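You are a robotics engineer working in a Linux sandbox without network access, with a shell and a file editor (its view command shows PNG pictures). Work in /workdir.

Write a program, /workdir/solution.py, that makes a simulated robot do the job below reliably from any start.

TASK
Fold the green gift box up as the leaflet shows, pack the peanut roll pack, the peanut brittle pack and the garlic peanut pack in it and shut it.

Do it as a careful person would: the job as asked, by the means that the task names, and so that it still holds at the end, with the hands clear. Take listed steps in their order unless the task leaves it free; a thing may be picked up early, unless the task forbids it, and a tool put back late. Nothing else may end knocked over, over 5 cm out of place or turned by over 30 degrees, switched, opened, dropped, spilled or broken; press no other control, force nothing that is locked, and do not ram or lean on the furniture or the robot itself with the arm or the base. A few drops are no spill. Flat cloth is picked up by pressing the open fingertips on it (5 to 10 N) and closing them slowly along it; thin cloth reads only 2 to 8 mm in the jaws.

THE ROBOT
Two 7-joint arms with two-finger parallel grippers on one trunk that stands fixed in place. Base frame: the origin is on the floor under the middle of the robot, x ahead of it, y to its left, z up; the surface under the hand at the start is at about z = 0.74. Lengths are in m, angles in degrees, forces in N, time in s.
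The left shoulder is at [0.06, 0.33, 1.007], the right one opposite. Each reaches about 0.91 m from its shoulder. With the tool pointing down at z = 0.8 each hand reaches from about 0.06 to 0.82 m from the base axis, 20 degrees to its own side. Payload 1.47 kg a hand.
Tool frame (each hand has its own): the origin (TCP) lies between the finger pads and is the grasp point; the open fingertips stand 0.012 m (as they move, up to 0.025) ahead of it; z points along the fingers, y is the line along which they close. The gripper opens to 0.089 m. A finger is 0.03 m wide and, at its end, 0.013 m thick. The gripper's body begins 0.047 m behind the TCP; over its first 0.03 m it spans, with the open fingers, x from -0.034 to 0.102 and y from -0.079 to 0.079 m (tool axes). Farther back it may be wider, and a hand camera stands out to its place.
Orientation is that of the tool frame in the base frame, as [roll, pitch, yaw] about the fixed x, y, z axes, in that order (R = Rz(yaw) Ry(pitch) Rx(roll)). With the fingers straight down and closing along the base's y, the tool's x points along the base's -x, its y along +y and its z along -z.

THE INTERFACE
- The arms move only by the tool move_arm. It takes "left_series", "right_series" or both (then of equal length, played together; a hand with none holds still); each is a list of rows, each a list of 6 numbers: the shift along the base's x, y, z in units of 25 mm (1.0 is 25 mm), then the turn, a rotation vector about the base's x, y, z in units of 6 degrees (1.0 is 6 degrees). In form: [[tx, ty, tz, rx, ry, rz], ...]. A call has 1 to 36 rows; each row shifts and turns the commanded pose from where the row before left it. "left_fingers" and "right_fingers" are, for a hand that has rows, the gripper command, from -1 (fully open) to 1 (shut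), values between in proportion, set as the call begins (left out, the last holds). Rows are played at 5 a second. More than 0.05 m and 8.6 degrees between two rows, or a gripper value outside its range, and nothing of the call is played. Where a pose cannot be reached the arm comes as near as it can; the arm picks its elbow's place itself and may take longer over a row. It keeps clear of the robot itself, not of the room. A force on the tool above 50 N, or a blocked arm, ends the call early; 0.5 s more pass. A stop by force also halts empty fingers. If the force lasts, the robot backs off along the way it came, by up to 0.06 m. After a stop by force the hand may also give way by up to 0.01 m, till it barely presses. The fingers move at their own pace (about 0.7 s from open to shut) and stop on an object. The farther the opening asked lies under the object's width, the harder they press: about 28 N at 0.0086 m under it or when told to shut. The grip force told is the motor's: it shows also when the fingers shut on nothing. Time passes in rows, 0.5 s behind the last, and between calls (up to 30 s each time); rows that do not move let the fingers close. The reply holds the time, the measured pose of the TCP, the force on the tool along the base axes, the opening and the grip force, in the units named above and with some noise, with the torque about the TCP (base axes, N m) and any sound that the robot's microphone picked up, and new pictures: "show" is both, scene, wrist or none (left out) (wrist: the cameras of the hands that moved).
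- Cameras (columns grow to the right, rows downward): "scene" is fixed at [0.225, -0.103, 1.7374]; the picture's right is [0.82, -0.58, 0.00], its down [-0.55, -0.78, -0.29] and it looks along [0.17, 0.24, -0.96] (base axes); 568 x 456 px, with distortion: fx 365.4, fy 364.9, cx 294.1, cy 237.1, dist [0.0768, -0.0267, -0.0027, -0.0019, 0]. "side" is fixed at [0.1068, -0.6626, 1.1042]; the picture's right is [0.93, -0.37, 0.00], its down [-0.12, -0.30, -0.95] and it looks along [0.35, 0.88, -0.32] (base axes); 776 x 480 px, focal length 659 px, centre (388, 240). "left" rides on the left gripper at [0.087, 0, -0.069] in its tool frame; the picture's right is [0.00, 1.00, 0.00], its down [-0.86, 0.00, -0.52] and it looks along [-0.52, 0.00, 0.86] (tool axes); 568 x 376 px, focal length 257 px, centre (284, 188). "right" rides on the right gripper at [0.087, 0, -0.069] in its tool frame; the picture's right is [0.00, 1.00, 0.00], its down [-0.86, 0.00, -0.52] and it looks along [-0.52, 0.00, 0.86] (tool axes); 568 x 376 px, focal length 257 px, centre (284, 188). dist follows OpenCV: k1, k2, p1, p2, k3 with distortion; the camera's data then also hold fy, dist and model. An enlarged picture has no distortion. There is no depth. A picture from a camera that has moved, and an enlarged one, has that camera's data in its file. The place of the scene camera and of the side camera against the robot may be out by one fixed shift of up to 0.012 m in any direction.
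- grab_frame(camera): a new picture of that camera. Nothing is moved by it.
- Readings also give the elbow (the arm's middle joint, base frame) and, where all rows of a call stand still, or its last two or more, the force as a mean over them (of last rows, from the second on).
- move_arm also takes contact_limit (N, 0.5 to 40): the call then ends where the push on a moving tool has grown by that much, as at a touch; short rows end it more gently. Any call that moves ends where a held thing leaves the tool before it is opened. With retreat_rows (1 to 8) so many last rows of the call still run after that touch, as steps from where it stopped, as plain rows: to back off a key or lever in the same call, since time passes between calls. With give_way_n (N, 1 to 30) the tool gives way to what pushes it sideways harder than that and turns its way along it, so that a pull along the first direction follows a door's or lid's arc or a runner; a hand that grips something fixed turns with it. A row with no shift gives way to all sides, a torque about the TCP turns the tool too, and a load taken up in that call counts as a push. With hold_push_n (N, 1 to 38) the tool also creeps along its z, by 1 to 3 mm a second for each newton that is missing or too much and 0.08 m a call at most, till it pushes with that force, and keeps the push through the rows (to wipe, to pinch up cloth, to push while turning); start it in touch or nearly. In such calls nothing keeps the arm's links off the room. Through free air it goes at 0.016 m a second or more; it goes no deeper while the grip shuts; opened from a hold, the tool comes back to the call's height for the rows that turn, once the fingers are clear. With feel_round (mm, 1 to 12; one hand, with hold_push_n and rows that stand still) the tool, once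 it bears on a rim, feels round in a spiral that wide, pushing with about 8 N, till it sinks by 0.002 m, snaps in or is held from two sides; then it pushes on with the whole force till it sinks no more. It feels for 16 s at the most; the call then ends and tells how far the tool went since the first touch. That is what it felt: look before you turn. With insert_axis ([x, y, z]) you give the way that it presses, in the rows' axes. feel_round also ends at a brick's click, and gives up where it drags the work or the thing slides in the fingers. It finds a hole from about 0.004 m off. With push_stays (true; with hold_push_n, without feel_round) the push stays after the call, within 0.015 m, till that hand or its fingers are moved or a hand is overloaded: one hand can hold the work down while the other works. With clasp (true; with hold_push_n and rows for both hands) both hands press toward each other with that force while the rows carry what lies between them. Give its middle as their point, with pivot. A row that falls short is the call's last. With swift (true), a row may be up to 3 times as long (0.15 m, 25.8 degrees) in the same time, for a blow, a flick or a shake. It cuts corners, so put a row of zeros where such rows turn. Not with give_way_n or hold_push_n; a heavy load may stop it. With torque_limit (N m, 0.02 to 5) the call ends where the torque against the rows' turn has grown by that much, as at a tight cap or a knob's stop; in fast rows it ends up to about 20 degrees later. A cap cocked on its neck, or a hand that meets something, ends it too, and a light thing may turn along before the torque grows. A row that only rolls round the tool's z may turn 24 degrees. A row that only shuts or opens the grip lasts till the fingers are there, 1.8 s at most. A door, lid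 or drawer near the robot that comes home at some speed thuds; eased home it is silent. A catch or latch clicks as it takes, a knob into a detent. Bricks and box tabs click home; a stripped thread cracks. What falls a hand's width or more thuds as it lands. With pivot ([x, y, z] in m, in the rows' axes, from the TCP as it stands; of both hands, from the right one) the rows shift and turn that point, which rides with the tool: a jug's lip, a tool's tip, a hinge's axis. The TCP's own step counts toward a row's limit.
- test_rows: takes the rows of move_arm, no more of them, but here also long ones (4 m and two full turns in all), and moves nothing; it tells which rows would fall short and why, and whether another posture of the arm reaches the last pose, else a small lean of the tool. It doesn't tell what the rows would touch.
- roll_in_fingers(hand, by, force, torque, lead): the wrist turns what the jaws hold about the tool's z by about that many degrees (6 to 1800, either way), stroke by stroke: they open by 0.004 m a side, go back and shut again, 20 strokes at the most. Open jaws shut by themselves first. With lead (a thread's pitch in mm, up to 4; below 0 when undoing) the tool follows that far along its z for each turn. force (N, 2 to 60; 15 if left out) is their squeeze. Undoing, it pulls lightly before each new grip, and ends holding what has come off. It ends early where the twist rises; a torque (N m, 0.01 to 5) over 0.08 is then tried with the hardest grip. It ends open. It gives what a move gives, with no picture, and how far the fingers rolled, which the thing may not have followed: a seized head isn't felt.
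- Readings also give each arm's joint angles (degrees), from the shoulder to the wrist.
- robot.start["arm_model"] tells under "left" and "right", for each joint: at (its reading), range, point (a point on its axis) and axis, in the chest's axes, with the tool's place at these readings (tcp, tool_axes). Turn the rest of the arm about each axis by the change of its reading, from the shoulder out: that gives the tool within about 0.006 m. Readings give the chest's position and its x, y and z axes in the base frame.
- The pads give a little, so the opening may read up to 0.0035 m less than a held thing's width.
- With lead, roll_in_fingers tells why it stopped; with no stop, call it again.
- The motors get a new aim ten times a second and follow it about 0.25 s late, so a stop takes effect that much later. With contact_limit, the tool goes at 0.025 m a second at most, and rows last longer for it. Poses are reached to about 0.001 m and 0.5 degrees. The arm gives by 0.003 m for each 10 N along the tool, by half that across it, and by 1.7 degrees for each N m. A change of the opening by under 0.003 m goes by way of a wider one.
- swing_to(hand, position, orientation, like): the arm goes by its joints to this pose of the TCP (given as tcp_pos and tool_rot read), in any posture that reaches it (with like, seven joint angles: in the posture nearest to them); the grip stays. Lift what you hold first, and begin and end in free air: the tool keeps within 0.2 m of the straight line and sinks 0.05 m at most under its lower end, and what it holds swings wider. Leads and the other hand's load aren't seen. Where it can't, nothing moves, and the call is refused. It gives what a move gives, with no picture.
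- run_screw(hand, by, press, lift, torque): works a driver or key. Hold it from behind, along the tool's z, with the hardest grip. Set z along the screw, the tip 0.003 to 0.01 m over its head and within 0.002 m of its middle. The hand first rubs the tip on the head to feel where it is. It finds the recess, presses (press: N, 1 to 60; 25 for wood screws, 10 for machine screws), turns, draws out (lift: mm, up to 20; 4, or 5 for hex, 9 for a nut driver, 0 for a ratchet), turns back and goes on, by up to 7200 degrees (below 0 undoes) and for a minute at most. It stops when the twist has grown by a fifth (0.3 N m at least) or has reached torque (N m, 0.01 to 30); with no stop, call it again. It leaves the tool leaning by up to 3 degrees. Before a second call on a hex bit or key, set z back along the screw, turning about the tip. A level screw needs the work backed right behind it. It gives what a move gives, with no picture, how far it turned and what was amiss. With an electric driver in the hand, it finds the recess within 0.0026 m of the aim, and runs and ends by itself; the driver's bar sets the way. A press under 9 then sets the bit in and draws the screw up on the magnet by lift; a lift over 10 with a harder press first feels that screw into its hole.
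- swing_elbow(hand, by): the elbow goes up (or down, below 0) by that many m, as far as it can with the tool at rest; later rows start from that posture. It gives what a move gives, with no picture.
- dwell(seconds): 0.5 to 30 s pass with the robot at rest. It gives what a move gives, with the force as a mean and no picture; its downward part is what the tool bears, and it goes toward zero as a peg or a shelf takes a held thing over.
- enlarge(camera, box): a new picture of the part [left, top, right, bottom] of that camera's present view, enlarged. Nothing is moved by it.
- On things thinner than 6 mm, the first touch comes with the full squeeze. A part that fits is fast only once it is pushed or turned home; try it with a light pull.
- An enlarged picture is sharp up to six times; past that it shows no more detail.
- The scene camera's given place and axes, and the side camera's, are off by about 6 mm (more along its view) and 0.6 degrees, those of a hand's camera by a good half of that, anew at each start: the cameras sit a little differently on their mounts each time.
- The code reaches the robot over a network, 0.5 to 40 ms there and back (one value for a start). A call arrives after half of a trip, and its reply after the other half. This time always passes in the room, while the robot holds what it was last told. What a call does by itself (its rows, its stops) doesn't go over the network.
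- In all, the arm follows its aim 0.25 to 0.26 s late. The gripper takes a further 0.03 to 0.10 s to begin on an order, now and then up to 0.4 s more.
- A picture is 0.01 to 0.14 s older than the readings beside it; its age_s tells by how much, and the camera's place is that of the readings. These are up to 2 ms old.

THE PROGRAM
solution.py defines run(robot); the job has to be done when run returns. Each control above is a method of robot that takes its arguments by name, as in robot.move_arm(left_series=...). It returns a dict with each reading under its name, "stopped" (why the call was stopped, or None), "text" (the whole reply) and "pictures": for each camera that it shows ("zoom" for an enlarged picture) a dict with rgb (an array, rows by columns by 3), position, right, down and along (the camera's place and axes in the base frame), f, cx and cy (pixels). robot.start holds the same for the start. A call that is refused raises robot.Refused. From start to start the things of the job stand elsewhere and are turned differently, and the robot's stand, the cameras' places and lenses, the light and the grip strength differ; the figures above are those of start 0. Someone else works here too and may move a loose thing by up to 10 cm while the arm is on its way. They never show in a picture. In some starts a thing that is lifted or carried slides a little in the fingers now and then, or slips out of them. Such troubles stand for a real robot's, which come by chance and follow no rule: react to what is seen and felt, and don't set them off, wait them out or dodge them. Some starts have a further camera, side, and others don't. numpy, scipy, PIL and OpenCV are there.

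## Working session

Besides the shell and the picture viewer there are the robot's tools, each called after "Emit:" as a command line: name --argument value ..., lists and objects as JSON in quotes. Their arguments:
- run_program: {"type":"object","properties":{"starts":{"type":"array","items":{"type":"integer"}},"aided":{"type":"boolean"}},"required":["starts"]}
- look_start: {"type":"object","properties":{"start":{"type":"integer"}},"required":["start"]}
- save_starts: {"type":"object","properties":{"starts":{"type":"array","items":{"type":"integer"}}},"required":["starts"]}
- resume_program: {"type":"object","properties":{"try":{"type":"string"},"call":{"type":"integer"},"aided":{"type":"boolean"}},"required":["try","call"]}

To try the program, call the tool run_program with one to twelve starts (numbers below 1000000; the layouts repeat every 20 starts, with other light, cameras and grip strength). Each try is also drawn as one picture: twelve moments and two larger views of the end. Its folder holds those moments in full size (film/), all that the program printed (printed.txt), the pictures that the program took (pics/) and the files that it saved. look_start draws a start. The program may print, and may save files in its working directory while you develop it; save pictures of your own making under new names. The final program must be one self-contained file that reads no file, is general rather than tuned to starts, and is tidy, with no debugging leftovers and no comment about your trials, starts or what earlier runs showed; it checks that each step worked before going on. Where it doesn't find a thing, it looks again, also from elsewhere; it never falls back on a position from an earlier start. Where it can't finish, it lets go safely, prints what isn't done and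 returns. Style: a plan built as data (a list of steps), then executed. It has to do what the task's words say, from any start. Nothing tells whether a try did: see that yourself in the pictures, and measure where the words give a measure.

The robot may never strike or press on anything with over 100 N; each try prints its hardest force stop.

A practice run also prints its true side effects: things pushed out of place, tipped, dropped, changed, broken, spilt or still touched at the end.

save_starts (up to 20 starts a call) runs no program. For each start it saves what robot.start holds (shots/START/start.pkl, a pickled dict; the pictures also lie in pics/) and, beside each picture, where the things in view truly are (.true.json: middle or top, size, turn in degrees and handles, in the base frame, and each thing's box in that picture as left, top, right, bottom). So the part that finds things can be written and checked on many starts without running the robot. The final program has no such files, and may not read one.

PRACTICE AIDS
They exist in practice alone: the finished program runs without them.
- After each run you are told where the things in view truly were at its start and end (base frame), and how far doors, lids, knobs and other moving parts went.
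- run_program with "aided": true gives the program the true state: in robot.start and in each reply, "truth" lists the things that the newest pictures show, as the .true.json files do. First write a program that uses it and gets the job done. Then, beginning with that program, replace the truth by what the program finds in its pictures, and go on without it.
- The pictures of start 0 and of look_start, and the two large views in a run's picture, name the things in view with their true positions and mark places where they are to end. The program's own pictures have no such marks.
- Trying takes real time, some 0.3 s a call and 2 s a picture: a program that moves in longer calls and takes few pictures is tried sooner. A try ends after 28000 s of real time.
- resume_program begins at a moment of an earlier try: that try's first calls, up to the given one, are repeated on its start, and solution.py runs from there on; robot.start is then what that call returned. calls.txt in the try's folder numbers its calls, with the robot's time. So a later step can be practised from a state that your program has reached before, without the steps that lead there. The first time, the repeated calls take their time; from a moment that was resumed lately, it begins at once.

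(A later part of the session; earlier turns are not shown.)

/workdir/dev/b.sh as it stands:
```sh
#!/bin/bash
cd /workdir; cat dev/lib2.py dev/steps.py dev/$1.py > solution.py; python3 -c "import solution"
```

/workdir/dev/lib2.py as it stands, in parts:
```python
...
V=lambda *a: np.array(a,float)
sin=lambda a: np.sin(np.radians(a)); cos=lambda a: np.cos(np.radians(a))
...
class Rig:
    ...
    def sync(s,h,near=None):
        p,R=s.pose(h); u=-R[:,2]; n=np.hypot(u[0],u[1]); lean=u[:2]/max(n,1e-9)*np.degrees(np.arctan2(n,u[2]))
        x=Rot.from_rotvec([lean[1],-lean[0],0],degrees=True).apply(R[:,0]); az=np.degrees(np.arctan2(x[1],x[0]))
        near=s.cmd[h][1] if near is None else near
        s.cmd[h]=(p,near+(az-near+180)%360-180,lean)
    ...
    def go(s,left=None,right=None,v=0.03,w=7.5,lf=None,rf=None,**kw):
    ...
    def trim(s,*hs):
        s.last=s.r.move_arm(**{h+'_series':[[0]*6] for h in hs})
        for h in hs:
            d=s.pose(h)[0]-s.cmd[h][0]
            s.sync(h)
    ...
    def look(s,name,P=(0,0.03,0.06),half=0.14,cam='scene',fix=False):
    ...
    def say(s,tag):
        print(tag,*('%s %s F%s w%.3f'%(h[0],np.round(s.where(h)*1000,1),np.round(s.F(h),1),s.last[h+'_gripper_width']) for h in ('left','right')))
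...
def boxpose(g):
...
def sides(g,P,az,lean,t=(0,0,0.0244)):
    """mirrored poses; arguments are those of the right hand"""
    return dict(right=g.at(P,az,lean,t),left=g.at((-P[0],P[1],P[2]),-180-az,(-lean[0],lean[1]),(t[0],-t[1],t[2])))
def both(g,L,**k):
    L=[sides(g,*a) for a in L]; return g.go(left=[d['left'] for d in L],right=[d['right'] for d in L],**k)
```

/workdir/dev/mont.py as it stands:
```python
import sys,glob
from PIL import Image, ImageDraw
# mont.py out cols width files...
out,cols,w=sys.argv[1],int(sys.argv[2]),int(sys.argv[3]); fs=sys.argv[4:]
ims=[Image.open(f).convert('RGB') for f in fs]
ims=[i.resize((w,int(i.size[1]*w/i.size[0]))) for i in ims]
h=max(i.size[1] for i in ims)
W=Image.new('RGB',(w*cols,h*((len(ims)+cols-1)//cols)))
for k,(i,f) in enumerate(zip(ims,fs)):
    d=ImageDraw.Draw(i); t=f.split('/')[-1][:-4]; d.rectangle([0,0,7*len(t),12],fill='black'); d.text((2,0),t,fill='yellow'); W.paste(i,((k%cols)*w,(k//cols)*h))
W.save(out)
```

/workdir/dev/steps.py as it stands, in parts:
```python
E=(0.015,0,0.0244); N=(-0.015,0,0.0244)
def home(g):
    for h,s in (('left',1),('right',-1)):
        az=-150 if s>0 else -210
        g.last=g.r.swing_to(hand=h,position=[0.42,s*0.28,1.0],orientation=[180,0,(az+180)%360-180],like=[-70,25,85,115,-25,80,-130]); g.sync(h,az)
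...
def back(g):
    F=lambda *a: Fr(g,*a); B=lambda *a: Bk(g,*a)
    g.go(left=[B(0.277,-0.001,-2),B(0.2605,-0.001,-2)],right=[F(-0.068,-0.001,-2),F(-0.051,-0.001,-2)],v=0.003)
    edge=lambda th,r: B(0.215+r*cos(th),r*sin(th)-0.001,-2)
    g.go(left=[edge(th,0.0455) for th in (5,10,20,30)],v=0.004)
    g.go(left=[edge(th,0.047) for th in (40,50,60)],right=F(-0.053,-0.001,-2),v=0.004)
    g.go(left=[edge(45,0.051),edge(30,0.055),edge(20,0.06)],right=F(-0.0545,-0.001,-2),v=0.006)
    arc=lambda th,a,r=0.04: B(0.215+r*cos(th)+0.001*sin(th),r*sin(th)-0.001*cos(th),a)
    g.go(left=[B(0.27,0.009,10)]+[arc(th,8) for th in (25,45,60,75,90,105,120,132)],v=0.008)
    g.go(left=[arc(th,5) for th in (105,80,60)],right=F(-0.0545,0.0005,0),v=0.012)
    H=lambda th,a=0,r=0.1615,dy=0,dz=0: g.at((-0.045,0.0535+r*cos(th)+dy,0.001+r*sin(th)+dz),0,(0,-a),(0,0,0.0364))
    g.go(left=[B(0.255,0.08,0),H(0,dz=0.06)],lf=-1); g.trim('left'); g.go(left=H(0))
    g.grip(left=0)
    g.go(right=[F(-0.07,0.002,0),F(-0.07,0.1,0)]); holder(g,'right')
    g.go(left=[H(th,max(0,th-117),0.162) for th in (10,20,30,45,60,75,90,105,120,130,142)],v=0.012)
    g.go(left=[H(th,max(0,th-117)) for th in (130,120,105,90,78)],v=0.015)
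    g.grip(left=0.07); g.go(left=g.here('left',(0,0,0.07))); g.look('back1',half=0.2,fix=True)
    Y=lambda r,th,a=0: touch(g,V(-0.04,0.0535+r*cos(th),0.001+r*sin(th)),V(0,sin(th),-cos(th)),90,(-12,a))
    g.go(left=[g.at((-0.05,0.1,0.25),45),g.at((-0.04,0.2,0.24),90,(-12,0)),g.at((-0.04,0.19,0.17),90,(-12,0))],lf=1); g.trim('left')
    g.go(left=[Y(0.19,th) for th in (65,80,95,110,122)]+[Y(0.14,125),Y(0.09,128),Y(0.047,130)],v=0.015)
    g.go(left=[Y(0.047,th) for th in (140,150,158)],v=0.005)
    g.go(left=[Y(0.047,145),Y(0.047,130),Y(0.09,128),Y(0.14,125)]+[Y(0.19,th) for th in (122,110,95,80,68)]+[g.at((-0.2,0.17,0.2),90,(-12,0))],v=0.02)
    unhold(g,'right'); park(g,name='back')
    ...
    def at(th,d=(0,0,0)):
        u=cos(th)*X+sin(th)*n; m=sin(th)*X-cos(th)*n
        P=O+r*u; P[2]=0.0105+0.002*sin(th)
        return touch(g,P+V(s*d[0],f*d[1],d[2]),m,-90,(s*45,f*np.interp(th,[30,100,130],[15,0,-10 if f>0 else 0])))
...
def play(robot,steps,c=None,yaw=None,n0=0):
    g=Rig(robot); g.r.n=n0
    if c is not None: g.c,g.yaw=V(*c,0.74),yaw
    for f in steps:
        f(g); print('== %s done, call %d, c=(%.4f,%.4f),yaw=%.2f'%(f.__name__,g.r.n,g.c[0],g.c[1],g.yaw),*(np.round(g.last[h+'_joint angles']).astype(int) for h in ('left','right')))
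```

```bash
cd /workdir
python3 - <<'E'
s=open('dev/steps.py').read()
a=s.index('def home'); b=s.index("    H=lambda th,a=0,r=0.1615")
s=s[:a]+'''LIKE=[-70,30,85,115,-30,75,-110]
def home(g,hands=('left','right')):
    for h in hands:
        s=1 if h=='left' else -1; az=-135 if s>0 else -225
        g.last=g.r.swing_to(hand=h,position=[0.42,0.15+s*0.3,1.0],orientation=[180,0,(az+180)%360-180],like=LIKE); g.sync(h,az)
def park(g,fix=True,name='park'):
    both(g,[((0.25,0,0.2),-120,(0,0))],w=8,lf=1,rf=1)
    bad=[h for h in ('left','right') if g.last[h+'_joint angles'][1]<15 or abs(g.last[h+'_joint angles'][0]+60)>65]
    if bad: print('   reset',bad); home(g,bad); both(g,[((0.25,0,0.2),-120,(0,0))],w=8)
    g.trim('left','right'); g.look(name,half=0.2,fix=fix)
def carry(g):
    g.c,g.yaw=boxpose(g); home(g)
    S=lambda x,z,a=-2: ((x,0.174,z),-180,(a,0),E)
    both(g,[S(0.147,0.1),S(0.147,0.01)],lf=1,rf=1); g.trim('left','right'); both(g,[S(0.147,-0.001),S(0.1315,-0.001)],v=0.003)
    c0,y0=g.c,g.yaw; L=[];R=[]
    for t in np.linspace(0,1,9)[1:]:
        g.c=c0+t*(V(*GOAL[:2],0.74)-c0); g.yaw=y0+t*(GOAL[2]-y0); d=sides(g,*S(0.1315,-0.001)); L.append(d['left']); R.append(d['right'])
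    g.go(left=L,right=R,v=0.008); both(g,[S(0.147,0.002),S(0.147,0.15,0)]); park(g,name='carry')
GOAL=(0.44,0.17,-72)
def Fr(g,y,z,a): return g.at((-0.03,y,z),-90,(0,-a),N)
def Bk(g,y,z,a): return g.at((-0.03,y,z),-90,(0,a),E)
def front(g):
    F=lambda *a: Fr(g,*a); B=lambda *a: Bk(g,*a)
    g.go(left=[g.at((-0.15,0.2,0.15),-90),B(0.277,0.1,-2),B(0.277,0.01,-2)],right=[g.at((0.15,-0.1,0.15),-90),F(-0.12,0.1,-2),F(-0.12,0.01,-2)]); g.trim('left','right')
    g.go(left=[B(0.277,-0.001,-2),B(0.2605,-0.001,-2)],right=[F(-0.12,-0.001,-2),F(-0.104,-0.001,-2)],v=0.003)
    edge=lambda th,r: F(-0.0535-r*cos(th),r*sin(th)-0.001,-2)
    g.go(right=[edge(th,0.0505) for th in (5,10,20,30)],v=0.004)
    g.go(right=[edge(th,0.052) for th in (40,50,60)],left=B(0.263,-0.001,-2),v=0.004)
    g.go(right=[edge(45,0.056),edge(30,0.06),edge(20,0.065)],left=B(0.2665,-0.001,-2),v=0.006)
    arc=lambda th,a,r=0.045: F(-0.0535-r*cos(th)-0.001*sin(th),r*sin(th)-0.001*cos(th),a)
    g.go(right=[F(-0.115,0.014,20)]+[arc(th,min(20,max(0,30-(th-60)/2))) for th in (30,45,60,75,90,105,120,135)],v=0.008)
    g.go(right=[arc(th,0) for th in (145,158)],v=0.004)
    g.go(right=[arc(th,min(20,max(0,30-(th-60)/2))) for th in (135,120,105,90,75,65)],v=0.008)
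    g.go(right=[F(-0.075,0.03,0),F(-0.075,0.01,-2)],left=B(0.277,0.01,-2)); g.trim('left','right'); g.look('front',half=0.2,fix=True)
def back(g):
    F=lambda *a: Fr(g,*a); B=lambda *a: Bk(g,*a)
    g.go(left=[B(0.277,-0.001,-2),B(0.2605,-0.001,-2)],right=[F(-0.068,-0.001,-2),F(-0.051,-0.001,-2)],v=0.003)
    edge=lambda th,r: B(0.215+r*cos(th),r*sin(th)-0.001,-2)
    g.go(left=[edge(th,0.0455) for th in (5,10,20,30)],v=0.004)
    g.go(left=[edge(th,0.047) for th in (40,50,60)],right=F(-0.053,-0.001,-2),v=0.004)
    g.go(left=[edge(45,0.051),edge(30,0.055),edge(20,0.06)],right=[F(-0.056,-0.001,-2),F(-0.062,0.001,-2)],v=0.006)
    arc=lambda th,a,r=0.04: B(0.215+r*cos(th)+0.001*sin(th),r*sin(th)-0.001*cos(th),a)
    g.go(left=[B(0.265,0.012,0)]+[arc(th,0) for th in (25,45,60,75,90,105,120,132)],right=F(-0.0545,0.001,-2),v=0.008)
    g.go(left=[arc(th,0) for th in (105,80,60)],right=[F(-0.06,0.002,0),F(-0.075,0.004,0)],v=0.012); g.look('tuck',half=0.2,fix=True)
'''+s[b:]
s=s.replace("g.go(right=[F(-0.07,0.002,0),F(-0.07,0.1,0)]); holder","g.go(right=F(-0.08,0.1,0)); holder")
s=s.replace("    for f in steps:\n        f(g); print(","    for f in steps:\n        try: f(g)\n        except RuntimeError as e: print('FAILED',f.__name__,e,g.last['left_joint angles'],g.last['right_joint angles']); g.say('at'); return\n        print(")
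open('dev/steps.py','w').write(s)
E
dev/b.sh g2
```

```text
(no output)
```

Emit:
run_program --starts '[5,16]' --aided true

```text
start 5: the program ran to its end; ended at 19 s after 7 calls; force stops 0; side effects: none; picture: runs/032_start5/film.png
truly, at the start (base frame, m): green gift box middle [0.468, 0.118, 0.741], turned -73.0 degrees; peanut roll pack middle [0.457, -0.369, 0.754], turned -22.0 degrees; green gift box inside top [0.472, 0.119, 0.742], turned -73.0 degrees; peanut brittle pack middle [0.491, -0.294, 0.754], turned -25.0 degrees; garlic peanut pack middle [0.524, -0.219, 0.754], turned -28.0 degrees; green gift box front wall middle [0.39, 0.095, 0.741], turned to 0.0 degrees (shut 90.0, open 0.0); green gift box left outer wall middle [0.433, 0.235, 0.741], turned to -0.0 degrees (shut 90.0, open 0.0); green gift box back wall middle [0.547, 0.141, 0.741], turned to -0.0 degrees (shut 90.0, open 0.0); green gift box left front ear middle [0.358, 0.205, 0.741], turned to -0.0 degrees (shut 90.0, open 0.0); green gift box left wall top middle [0.424, 0.265, 0.741], turned to 0.0 degrees (shut 90.0, open 0.0); green gift box left back ear middle [0.512, 0.251, 0.741], turned to 0.0 degrees (shut 90.0, open 0.0); green gift box right outer wall middle [0.503, 0.001, 0.741], turned to -0.0 degrees (shut 90.0, open 0.0); green gift box right front ear middle [0.423, -0.014, 0.741], turned to -0.0 degrees (shut 90.0, open 0.0); green gift box left inner wall middle [0.416, 0.294, 0.741], turned to 0.0 degrees (shut 90.0, open 0.0); snack tray middle [0.491, -0.294, 0.746], turned -24.0 degrees; green gift box right back ear middle [0.577, 0.031, 0.741], turned to 0.0 degrees (shut 90.0, open 0.0)
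truly, at the end (base frame, m): green gift box middle [0.44, 0.169, 0.741], turned -72.0 degrees; peanut roll pack middle [0.457, -0.369, 0.754], turned -22.0 degrees; green gift box inside top [0.444, 0.17, 0.742], turned -72.0 degrees; peanut brittle pack middle [0.491, -0.294, 0.754], turned -25.0 degrees; garlic peanut pack middle [0.524, -0.219, 0.754], turned -28.0 degrees; green gift box right lid wing middle [0.629, 0.119, 0.741], turned to 0.0 degrees (shut 90.0, open 0.0); green gift box right back ear middle [0.552, 0.085, 0.741], turned to 0.0 degrees (shut 90.0, open 0.0); green gift box left lid wing middle [0.564, 0.321, 0.741], turned to 0.1 degrees (shut 90.0, open 0.0); green gift box left back ear middle [0.481, 0.302, 0.741], turned to 0.0 degrees (shut 90.0, open 0.0); green gift box lid middle [0.595, 0.219, 0.741], turned to 0.0 degrees (shut 90.0, open 0.0); green gift box right wall top middle [0.488, 0.023, 0.741], turned to -0.0 degrees (shut 90.0, open 0.0); green gift box right inner wall middle [0.497, -0.005, 0.741], turned to -0.0 degrees (shut 90.0, open 0.0); green gift box tuck flap middle [0.669, 0.243, 0.741], turned to 0.0 degrees (shut 90.0, open 0.0); green gift box right outer wall middle [0.478, 0.053, 0.741], turned to 0.0 degrees (shut 90.0, open 0.0); green gift box back wall middle [0.518, 0.194, 0.741], turned to -0.0 degrees (shut 90.0, open 0.0); green gift box left wall top middle [0.393, 0.314, 0.741], turned to -0.0 degrees (shut 90.0, open 0.0)
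truly, parts that move: green gift box front wall turns from 90 (shut) to 0 (open) degrees: 0 at the start, 0 to 0 on the way, 0 at the end; green gift box left outer wall turns from 90 (shut) to 0 (open) degrees: -0 at the start, -0 to -0 on the way, 0 at the end; green gift box back wall turns from 90 (shut) to 0 (open) degrees: -0 at the start, -0 to -0 on the way, -0 at the end; green gift box left front ear turns from 90 (shut) to 0 (open) degrees: -0 at the start, -0 to -0 on the way, -0 at the end; green gift box left wall top turns from 90 (shut) to 0 (open) degrees: 0 at the start, 0 to 0 on the way, -0 at the end; green gift box left back ear turns from 90 (shut) to 0 (open) degrees: 0 at the start, 0 to 0 on the way, 0 at the end; green gift box right outer wall turns from 90 (shut) to 0 (open) degrees: -0 at the start, -0 to -0 on the way, 0 at the end; green gift box right front ear turns from 90 (shut) to 0 (open) degrees: -0 at the start, -0 to -0 on the way, -0 at the end
   !! right hand out of reach, approached as far as the arm can: row 5 (row 5: the arm is stretched; short by 0.03 m and 0.0 degrees)
FAILED carry short [-60.0, 19.6, 58.9, 117.1, -21.5, 54.7, -61.8] [-136.6, -76.3, 122.6, 21.5, 53.9, 91.6, -82.5]
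at l [-161.2  172.6  121.1] F[0.1 0.8 0.2] w0.000 r [161.4 172.2  91.7] F[-0.1 -0.2  0. ] w0.000

start 16: the program ran to its end; ended at 24 s after 7 calls; force stops 0; side effects: none; picture: runs/032_start16/film.png
truly, at the start (base frame, m): green gift box middle [0.371, 0.064, 0.741], turned -79.0 degrees; peanut roll pack middle [0.399, -0.278, 0.754], turned -94.0 degrees; green gift box inside top [0.375, 0.065, 0.742], turned -79.0 degrees; peanut brittle pack middle [0.48, -0.286, 0.754], turned -97.0 degrees; garlic peanut pack middle [0.562, -0.295, 0.754], turned -100.0 degrees; green gift box back wall middle [0.451, 0.081, 0.741], turned to -0.0 degrees (shut 90.0, open 0.0); green gift box lid middle [0.531, 0.097, 0.741], turned to -0.0 degrees (shut 90.0, open 0.0); green gift box right back ear middle [0.472, -0.032, 0.741], turned to 0.0 degrees (shut 90.0, open 0.0); green gift box right lid wing middle [0.553, -0.007, 0.741], turned to 0.0 degrees (shut 90.0, open 0.0); green gift box right outer wall middle [0.395, -0.055, 0.741], turned to -0.0 degrees (shut 90.0, open 0.0); green gift box left back ear middle [0.427, 0.192, 0.741], turned to 0.0 degrees (shut 90.0, open 0.0); green gift box right wall top middle [0.401, -0.085, 0.741], turned to 0.0 degrees (shut 90.0, open 0.0); green gift box left lid wing middle [0.511, 0.201, 0.741], turned to 0.0 degrees (shut 90.0, open 0.0); green gift box tuck flap middle [0.607, 0.112, 0.741], turned to -0.0 degrees (shut 90.0, open 0.0); green gift box front wall middle [0.291, 0.048, 0.741], turned to 0.0 degrees (shut 90.0, open 0.0); green gift box left outer wall middle [0.347, 0.184, 0.741], turned to -0.0 degrees (shut 90.0, open 0.0)
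truly, at the end (base frame, m): green gift box middle [0.44, 0.169, 0.741], turned -72.0 degrees; peanut roll pack middle [0.399, -0.278, 0.754], turned -94.0 degrees; green gift box inside top [0.444, 0.171, 0.742], turned -72.0 degrees; peanut brittle pack middle [0.48, -0.286, 0.754], turned -97.0 degrees; garlic peanut pack middle [0.562, -0.295, 0.754], turned -100.0 degrees; green gift box right lid wing middle [0.629, 0.119, 0.741], turned to 0.0 degrees (shut 90.0, open 0.0); green gift box left lid wing middle [0.564, 0.321, 0.741], turned to 0.1 degrees (shut 90.0, open 0.0); green gift box right back ear middle [0.551, 0.085, 0.741], turned to 0.0 degrees (shut 90.0, open 0.0); gift box leaflet middle [0.808, 0.154, 0.873], turned -87.0 degrees; green gift box left back ear middle [0.481, 0.303, 0.741], turned to 0.1 degrees (shut 90.0, open 0.0); green gift box lid middle [0.595, 0.219, 0.741], turned to 0.0 degrees (shut 90.0, open 0.0); green gift box right wall top middle [0.487, 0.024, 0.741], turned to -0.0 degrees (shut 90.0, open 0.0); green gift box tuck flap middle [0.669, 0.243, 0.741], turned to 0.0 degrees (shut 90.0, open 0.0); green gift box right inner wall middle [0.496, -0.005, 0.741], turned to -0.0 degrees (shut 90.0, open 0.0); green gift box right outer wall middle [0.477, 0.053, 0.741], turned to 0.0 degrees (shut 90.0, open 0.0); green gift box back wall middle [0.518, 0.195, 0.741], turned to -0.0 degrees (shut 90.0, open 0.0)
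truly, parts that move: green gift box back wall turns from 90 (shut) to 0 (open) degrees: -0 at the start, -0 to -0 on the way, -0 at the end; green gift box lid turns from 90 (shut) to 0 (open) degrees: -0 at the start, -0 to -0 on the way, 0 at the end; green gift box right back ear turns from 90 (shut) to 0 (open) degrees: 0 at the start, 0 to 0 on the way, 0 at the end; green gift box right lid wing turns from 90 (shut) to 0 (open) degrees: 0 at the start, 0 to 0 on the way, 0 at the end; green gift box right outer wall turns from 90 (shut) to 0 (open) degrees: -0 at the start, -0 to -0 on the way, 0 at the end; green gift box left back ear turns from 90 (shut) to 0 (open) degrees: 0 at the start, 0 to 0.1 on the way, 0.1 at the end; green gift box right wall top turns from 90 (shut) to 0 (open) degrees: 0 at the start, 0 to 0 on the way, -0 at the end; green gift box left lid wing turns from 90 (shut) to 0 (open) degrees: 0 at the start, 0 to 0.1 on the way, 0.1 at the end
   !! right hand out of reach, approached as far as the arm can: row 5 (row 5: the arm is stretched; short by 0.03 m and 0.0 degrees)
FAILED carry short [-129.9, -20.3, 120.3, 117.2, 21.3, 54.1, -92.9] [-138.6, -73.4, 141.3, 23.4, 36.2, 88.2, -81.2]
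at l [-162.4  174.8  120.2] F[-0.6  0.3  0.3] w0.000 r [163.1 173.2  90.4] F[-0.   0.3  0.2] w0.000
```

```bash
cd /workdir
sed -i 's/S=lambda x,z,a=-2: ((x,0.174,z)/S=lambda x,z,a=-2: ((x+0.0055,0.076,z)/; s/GOAL=(0.44,0.17,-72)/GOAL=(0.44,0.12,-90)/' dev/steps.py; dev/b.sh g2
```

```text
(no output)
```

Emit:
run_program --starts '[5,16]' --aided true

```text
start 5: the program ran to its end; ended at 283 s after 188 calls; force stops 0; side effects: gb left front ear is still touched; gb left back ear is still touched; gb right inner is still touched; picture: runs/033_start5/film.png
truly, at the start (base frame, m): green gift box middle [0.468, 0.118, 0.741], turned -73.0 degrees; peanut roll pack middle [0.457, -0.369, 0.754], turned -22.0 degrees; green gift box inside top [0.472, 0.119, 0.742], turned -73.0 degrees; peanut brittle pack middle [0.491, -0.294, 0.754], turned -25.0 degrees; garlic peanut pack middle [0.524, -0.219, 0.754], turned -28.0 degrees; green gift box front wall middle [0.39, 0.095, 0.741], turned to 0.0 degrees (shut 90.0, open 0.0); green gift box left outer wall middle [0.433, 0.235, 0.741], turned to -0.0 degrees (shut 90.0, open 0.0); green gift box back wall middle [0.547, 0.141, 0.741], turned to -0.0 degrees (shut 90.0, open 0.0); green gift box left front ear middle [0.358, 0.205, 0.741], turned to -0.0 degrees (shut 90.0, open 0.0); green gift box left wall top middle [0.424, 0.265, 0.741], turned to 0.0 degrees (shut 90.0, open 0.0); green gift box left back ear middle [0.512, 0.251, 0.741], turned to 0.0 degrees (shut 90.0, open 0.0); green gift box right outer wall middle [0.503, 0.001, 0.741], turned to -0.0 degrees (shut 90.0, open 0.0); green gift box right front ear middle [0.423, -0.014, 0.741], turned to -0.0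 degrees (shut 90.0, open 0.0); green gift box left inner wall middle [0.416, 0.294, 0.741], turned to 0.0 degrees (shut 90.0, open 0.0); snack tray middle [0.491, -0.294, 0.746], turned -24.0 degrees; green gift box right back ear middle [0.577, 0.031, 0.741], turned to 0.0 degrees (shut 90.0, open 0.0)
truly, at the end (base frame, m): green gift box middle [0.41, 0.12, 0.743], turned -91.0 degrees; peanut roll pack middle [0.457, -0.369, 0.754], turned -22.0 degrees; green gift box inside top [0.414, 0.12, 0.744], turned -91.0 degrees; peanut brittle pack middle [0.491, -0.294, 0.754], turned -25.0 degrees; garlic peanut pack middle [0.524, -0.219, 0.754], turned -28.0 degrees; green gift box right inner wall middle [0.409, 0.043, 0.782], turned to 115.3 degrees (shut 90.0, open 0.0); green gift box right outer wall middle [0.409, 0.027, 0.775], turned to 88.7 degrees (shut 90.0, open 0.0); green gift box right wall top middle [0.409, 0.028, 0.805], turned to 35.6 degrees (shut 90.0, open 0.0); green gift box right front ear middle [0.379, 0.03, 0.772], turned to 89.5 degrees (shut 90.0, open 0.0); green gift box right back ear middle [0.442, 0.029, 0.775], turned to 89.3 degrees (shut 90.0, open 0.0); green gift box left front ear middle [0.381, 0.218, 0.767], turned to 75.8 degrees (shut 90.0, open 0.0); green gift box left back ear middle [0.446, 0.218, 0.77], turned to 72.0 degrees (shut 90.0, open 0.0); green gift box left lid wing middle [0.478, 0.228, 0.851], turned to -0.1 degrees (shut 90.0, open 0.0); green gift box left outer wall middle [0.412, 0.242, 0.741], turned to 2.3 degrees (shut 90.0, open 0.0); green gift box left wall top middle [0.412, 0.273, 0.742], turned to 0.9 degrees (shut 90.0, open 0.0); green gift box front wall middle [0.357, 0.121, 0.772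], turned to 91.5 degrees (shut 90.0, open 0.0)
truly, parts that move: green gift box front wall turns from 90 (shut) to 0 (open) degrees: 0 at the start, 0 to 147.3 on the way, 91.5 at the end; green gift box left outer wall turns from 90 (shut) to 0 (open) degrees: -0 at the start, -0.1 to 85.6 on the way, 2.3 at the end; green gift box back wall turns from 90 (shut) to 0 (open) degrees: -0 at the start, -0 to 148.1 on the way, 82.2 at the end; green gift box left front ear turns from 90 (shut) to 0 (open) degrees: -0 at the start, -7.7 to 148.6 on the way, 75.8 at the end; green gift box left wall top turns from 90 (shut) to 0 (open) degrees: 0 at the start, 0 to 9 on the way, 0.9 at the end; green gift box left back ear turns from 90 (shut) to 0 (open) degrees: 0 at the start, -9.8 to 146.1 on the way, 72 at the end; green gift box right outer wall turns from 90 (shut) to 0 (open) degrees: -0 at the start, -0.1 to 90.5 on the way, 88.7 at the end; green gift box right front ear turns from 90 (shut) to 0 (open) degrees: -0 at the start, -7.7 to 147.2 on the way, 89.5 at the end
90.61 [-99  40 100 144 -50  57 -54] [-46  24  80 133 -32  48 -33]
 > w0 BW=64 FW=71 LBE=74 LFE=75 LIW=24 LOW=40 RIW=25 ROW=38 | off 0.1 0.2 yaw 0.0 z 0 tilt 0 | F [-0.4 -1.1  3.7] [ 0.  -0.6  0.1]
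w l [-96.2   2.9  51.7] F[-1.6  0.1  8.4] w0.071 r [217.3  17.9  78.8] F[0.2 0.2 0. ] w0.000
w l [-96.2   2.2  52.1] F[-1.4 -0.6  8.9] w0.064 r [217.3  17.9  78.8] F[ 0.4 -0.6 -0.4] w0.000
w l [-96.1   1.7  52.1] F[-0.5 -0.9  7.4] w0.057 r [217.4  17.9  78.8] F[ 0.9 -0.3 -0.7] w0.000
w l [-96.1   1.9  52. ] F[-1.2 -0.1  9.5] w0.050 r [217.4  17.9  78.8] F[-1.2 -0.5 -0.9] w0.000
 > w1 BW=82 FW=91 LBE=74 LFE=76 LIW=24 LOW=5 RIW=25 | off 0.2 0.3 yaw 0.1 z 0 tilt 0 | F [-1.2 -0.1  9.5] [-1.2 -0.5 -0.9]
== wipeL done, call 146, c=(0.4090,0.1217),yaw=-90.61 [-121    4  138  149   -5   34  111] [-46  24  80 133 -32  48 -33]
 > c_105 LBE=74 LFE=76 RBE=90 RFE=90 RIW=36 ROW=90 RWT=6 | off 0.3 0.0 yaw 0.0 z 0 tilt 0 | F [-0.1  0.5  7.5] [0.1 0.6 0. ]
 > d_flat LBE=74 LFE=76 LOW=3 RBE=90 RFE=90 RIW=82 ROW=90 RWT=13 | off 0.3 0.0 yaw 0.0 z 0 tilt 0 | F [-0.3 -0.   6.8] [0.6 0.3 1.4]
 > e_down FW=91 LBE=74 LFE=76 LOW=4 RBE=89 RFE=89 RIW=123 ROW=89 RWT=10 | off 0.3 0.1 yaw -0.0 z 0 tilt 0 | F [-0.2 -0.1  7.7] [ 0.2 -0.7  1.2]
e l [-95.9   1.7  51.6] F[-0.2 -0.1  7.7] w0.049 r [77.1  0.2 29.7] F[ 0.2 -0.7  1.2] w0.045
 > f_low FW=91 LBE=74 LFE=76 LOW=4 RBE=89 RFE=89 RIW=122 ROW=87 RWT=7 | off 0.3 0.1 yaw -0.0 z 0 tilt 0 | F [-0.5 -0.7  7.3] [-0.1 -0.1  0.1]
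f l [-95.8   1.7  51.6] F[-0.5 -0.7  7.3] w0.049 r [74.1  0.  19.4] F[-0.1 -0.1  0.1] w0.046
 > g_30 FW=92 LBE=64 LFE=67 RBE=89 RFE=90 RIW=139 ROW=89 | off 7.0 0.2 yaw -0.0 z 2 tilt 1 | F [-0.1 -0.4  5.9] [-2.5  0.6 -1.4]
g l [-95.    1.5  51.3] F[-0.1 -0.4  5.9] w0.049 r [81.3  0.6 19.3] F[-2.5  0.6 -1.4] w0.041
 > g_15 FW=92 LBE=72 LFE=76 LOW=2 RBE=90 RFE=90 RIW=130 ROW=90 RWT=38 | off 0.9 0.6 yaw -0.3 z 3 tilt 2 | F [-1.5 -0.3  7.8] [-0.4 -0.3 -0.1]
g l [-96.6   1.5  51.4] F[-1.5 -0.3  7.8] w0.049 r [87.2 -0.2 20.8] F[-0.4 -0.3 -0.1] w0.015
 > g_00 LBE=72 LFE=76 LOW=2 RBE=90 RFE=90 RIW=127 ROW=90 RWT=53 | off 1.7 1.1 yaw -0.1 z 3 tilt 2 | F [ 0.4 -0.7  6.8] [-1.2  0.8  0.3]
g l [-95.8   1.5  51.3] F[ 0.4 -0.7  6.8] w0.049 r [92.3  0.2 20.2] F[-1.2  0.8  0.3] w0.007
 > h_open FW=92 LBE=72 LFE=76 LOW=2 RBE=89 RFE=90 RIW=115 ROW=89 RWT=36 | off 1.6 1.1 yaw -0.1 z 2 tilt 2 | F [0.7 0.  6.4] [-0.6 -1.3  0.3]
== rollR done, call 188, c=(0.4090,0.1217),yaw=-90.61 [-121    4  138  149   -5   34  111] [-12  43  66 122 -66  51 -86]

start 16: the program ran to its end; ended at 70 s after 38 calls; force stops 0; side effects: none; picture: runs/033_start16/film.png
truly, at the start (base frame, m): green gift box middle [0.371, 0.064, 0.741], turned -79.0 degrees; peanut roll pack middle [0.399, -0.278, 0.754], turned -94.0 degrees; green gift box inside top [0.375, 0.065, 0.742], turned -79.0 degrees; peanut brittle pack middle [0.48, -0.286, 0.754], turned -97.0 degrees; garlic peanut pack middle [0.562, -0.295, 0.754], turned -100.0 degrees; green gift box back wall middle [0.451, 0.081, 0.741], turned to -0.0 degrees (shut 90.0, open 0.0); green gift box lid middle [0.531, 0.097, 0.741], turned to -0.0 degrees (shut 90.0, open 0.0); green gift box right back ear middle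 [0.472, -0.032, 0.741], turned to 0.0 degrees (shut 90.0, open 0.0); green gift box right lid wing middle [0.553, -0.007, 0.741], turned to 0.0 degrees (shut 90.0, open 0.0); green gift box right outer wall middle [0.395, -0.055, 0.741], turned to -0.0 degrees (shut 90.0, open 0.0); green gift box left back ear middle [0.427, 0.192, 0.741], turned to 0.0 degrees (shut 90.0, open 0.0); green gift box right wall top middle [0.401, -0.085, 0.741], turned to 0.0 degrees (shut 90.0, open 0.0); green gift box left lid wing middle [0.511, 0.201, 0.741], turned to 0.0 degrees (shut 90.0, open 0.0); green gift box tuck flap middle [0.607, 0.112, 0.741], turned to -0.0 degrees (shut 90.0, open 0.0); green gift box front wall middle [0.291, 0.048, 0.741], turned to 0.0 degrees (shut 90.0, open 0.0); green gift box left outer wall middle [0.347, 0.184, 0.741], turned to -0.0 degrees (shut 90.0, open 0.0)
truly, at the end (base frame, m): green gift box middle [0.49, 0.114, 0.746], turned -94.0 degrees; peanut roll pack middle [0.399, -0.278, 0.754], turned -94.0 degrees; green gift box inside top [0.494, 0.114, 0.747], turned -94.0 degrees; peanut brittle pack middle [0.48, -0.286, 0.754], turned -97.0 degrees; garlic peanut pack middle [0.562, -0.295, 0.754], turned -100.0 degrees; green gift box front wall middle [0.417, 0.119, 0.771], turned to 39.5 degrees (shut 90.0, open 0.0); gift box leaflet middle [0.854, 0.15, 0.873], turned -90.0 degrees; green gift box tuck flap middle [0.729, 0.096, 0.741], turned to 0.4 degrees (shut 90.0, open 0.0); green gift box left front ear middle [0.426, 0.233, 0.77], turned to 0.0 degrees (shut 90.0, open 0.0); green gift box lid middle [0.652, 0.102, 0.741], turned to -1.1 degrees (shut 90.0, open 0.0); green gift box right front ear middle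 [0.409, 0.005, 0.77], turned to 0.0 degrees (shut 90.0, open 0.0); green gift box left lid wing middle [0.661, 0.208, 0.741], turned to 0.1 degrees (shut 90.0, open 0.0); green gift box left outer wall middle [0.499, 0.235, 0.746], turned to 0.1 degrees (shut 90.0, open 0.0); green gift box left wall top middle [0.501, 0.266, 0.746], turned to -0.0 degrees (shut 90.0, open 0.0); green gift box right outer wall middle [0.481, -0.008, 0.746], turned to 0.1 degrees (shut 90.0, open 0.0); green gift box right lid wing middle [0.646, -0.004, 0.741], turned to 0.1 degrees (shut 90.0, open 0.0)
truly, parts that move: green gift box back wall turns from 90 (shut) to 0 (open) degrees: -0 at the start, -0 to 22.4 on the way, 6 at the end; green gift box lid turns from 90 (shut) to 0 (open) degrees: -0 at the start, -2.3 to 1.2 on the way, -1.1 at the end; green gift box right back ear turns from 90 (shut) to 0 (open) degrees: 0 at the start, 0 to 0.1 on the way, 0.1 at the end; green gift box right lid wing turns from 90 (shut) to 0 (open) degrees: 0 at the start, 0 to 0.1 on the way, 0.1 at the end; green gift box right outer wall turns from 90 (shut) to 0 (open) degrees: -0 at the start, -0 to 0.5 on the way, 0.1 at the end; green gift box left back ear turns from 90 (shut) to 0 (open) degrees: 0 at the start, 0 to 0.3 on the way, 0.2 at the end; green gift box right wall top turns from 90 (shut) to 0 (open) degrees: 0 at the start, 0 to 0 on the way, -0 at the end; green gift box left lid wing turns from 90 (shut) to 0 (open) degrees: 0 at the start, 0 to 0.1 on the way, 0.1 at the end
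   reset ['left']
 > carry  | off 1.3 -0.4 yaw 0.2 z 0 tilt 0 | F [-0.2 -0.2  0.5] [-0.1 -0.3  0.3]
== carry done, call 15, c=(0.4396,0.1187),yaw=-89.85 [-116   36  120  132  -33   72 -128] [ -87   15  119  125  -15   64 -111]
 > front FW=40 | off 2.8 20.1 yaw -1.5 z 7 tilt 8 | F [ 0.2 -0.4 -0.1] [-0.1  0.6  0. ]
== front done, call 30, c=(0.4597,0.1159),yaw=-91.39 [ -10   68   50   60  -50   69 -144] [ -88  -40  142  104   34   49 -144]
 > tuck BW=6 FW=40 | off 1.3 30.1 yaw -2.9 z 5 tilt 5 | F [-0.9 -0.   0.2] [-0.2  0.4  0.4]
   !! left hand out of reach, approached as far as the arm can: row 3 (row 3: the arm would meet the other arm; short by 0.016 m and 1.0 degrees)
FAILED back short [7.1, 75.6, 46.7, 24.9, -45.0, 87.0, -158.8] [-89.7, -42.0, 141.7, 102.3, 33.8, 47.9, -142.8]
at l [-33.5 258.6  69.6] F[-0.6  1.   0.2] w0.089 r [ -25.4 -122.     4.2] F[ 0.2 -0.2  0. ] w0.000
```

```bash
cd /workdir; head -24 runs/033_start5/printed.txt | cut -c1-170; cd runs/033_start5; python3 ../../dev/mont.py /workdir/v/m.png 3 460 p1.png p2.png w1.png f_low.png g_30.png g_00.png
```

```text
   reset ['right']
 > carry  | off 1.0 0.2 yaw 0.0 z 0 tilt 0 | F [-0.3  0.7  0.8] [-0.4  0.3 -0.2]
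== carry done, call 15, c=(0.4402,0.1190),yaw=-90.00 [-123   31  125  133  -27   68 -132] [ -79   21  113  125  -21   65 -106]
 > front BW=2 FW=76 lid=-2 | off -1.5 -0.9 yaw -0.2 z 1 tilt 1 | F [-0.3  0.2  0.4] [-0.3  0.   0.8]
== front done, call 27, c=(0.4393,0.1205),yaw=-90.20 [  -7   66   44   60  -44   67 -147] [ -83  -43  134  104   41   52 -148]
 > tuck BW=4 FW=76 TF=65 | off 1.6 -12.0 yaw -0.7 z 4 tilt 4 | F [ 0.4  1.  -0.4] [ 0.8 -0.7 -0.3]
 > back1 BW=64 FW=76 TF=7 | off -0.2 1.3 yaw -0.2 z 0 tilt 0 | F [ 0.4 -0.1 -0.1] [-0.1 -2.4 12.6]
   reset ['left', 'right']
 > back  | off 0.1 -3.1 yaw 0.8 z 0 tilt 0 | F [ 0.6 -0.2 -0.5] [-0.1  0.5  0.4]
== back done, call 67, c=(0.4256,0.1191),yaw=-90.22 [-117   38  122  134  -34   72 -128] [ -82   24  118  128  -24   66 -101]
 > ears_left LBE=73 LFE=75 | off -0.0 0.5 yaw -0.1 z 0 tilt 0 | F [ 0.  -0.2 -0.4] [ 0.1 -0.6  0. ]
== earsL done, call 89, c=(0.4261,0.1191),yaw=-90.33 [-102   58  118  132  -49   87 -114] [ -82   24  117  127  -23   66 -102]
 > ears_right LBE=73 LFE=75 RBE=73 RFE=74 | off 0.1 0.7 yaw 0.0 z 0 tilt 0 | F [ 0.4 -0.3  0.4] [ 0.  -0.4  0.2]
== earsR done, call 117, c=(0.4269,0.1189),yaw=-90.33 [-103   58  118  132  -49   86 -114] [-67  40 110 125 -39  75 -90]
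 > p1 LBE=73 LFE=74 LIW=36 LOW=5 LWT=6 RBE=73 RFE=74 RIW=36 ROW=4 RWT=5 | off -1.4 0.8 yaw 0.0 z 0 tilt 0 | F [ 0.7  0.1 -0.6] [ 0.1 -1.  -0.5]
 > p2 LBE=87 LFE=88 LIW=34 LOW=85 LWT=5 RBE=85 RFE=86 RIW=37 ROW=81 RWT=6 | off -3.0 -19.9 yaw -0.9 z 5 tilt 6 | F [ 0.8 -0.5 -0.6] [0.6 0.6 0.3]
 > p3 LBE=73 LFE=75 LIW=24 LOW=40 RBE=73 RIW=25 ROW=38 | off -2.6 -17.9 yaw -0.3 z 0 tilt 0 | F [-0.3 -0.1  0.2] [1.  0.2 0.2]
== prebend done, call 137, c=(0.4090,0.1217),yaw=-90.61 [-99  40 100 144 -50  57 -54] [-46  24  80 133 -32  48 -33]
 > w0 BW=64 FW=71 LBE=74 LFE=75 LIW=24 LOW=40 RIW=25 ROW=38 | off 0.1 0.2 yaw 0.0 z 0 tilt 0 | F [-0.4 -1.1  3.7] [ 0.  -0.6  0.1]
w l [-96.2   2.9  51.7] F[-1.6  0.1  8.4] w0.071 r [217.3  17.9  78.8] F[0.2 0.2 0. ] w0.000
w l [-96.2   2.2  52.1] F[-1.4 -0.6  8.9] w0.064 r [217.3  17.9  78.8] F[ 0.4 -0.6 -0.4] w0.000
w l [-96.1   1.7  52.1] F[-0.5 -0.9  7.4] w0.057 r [217.4  17.9  78.8] F[ 0.9 -0.3 -0.7] w0.000
w l [-96.1   1.9  52. ] F[-1.2 -0.1  9.5] w0.050 r [217.4  17.9  78.8] F[-1.2 -0.5 -0.9] w0.000
 > w1 BW=82 FW=91 LBE=74 LFE=76 LIW=24 LOW=5 RIW=25 | off 0.2 0.3 yaw 0.1 z 0 tilt 0 | F [-1.2 -0.1  9.5] [-1.2 -0.5 -0.9]
```

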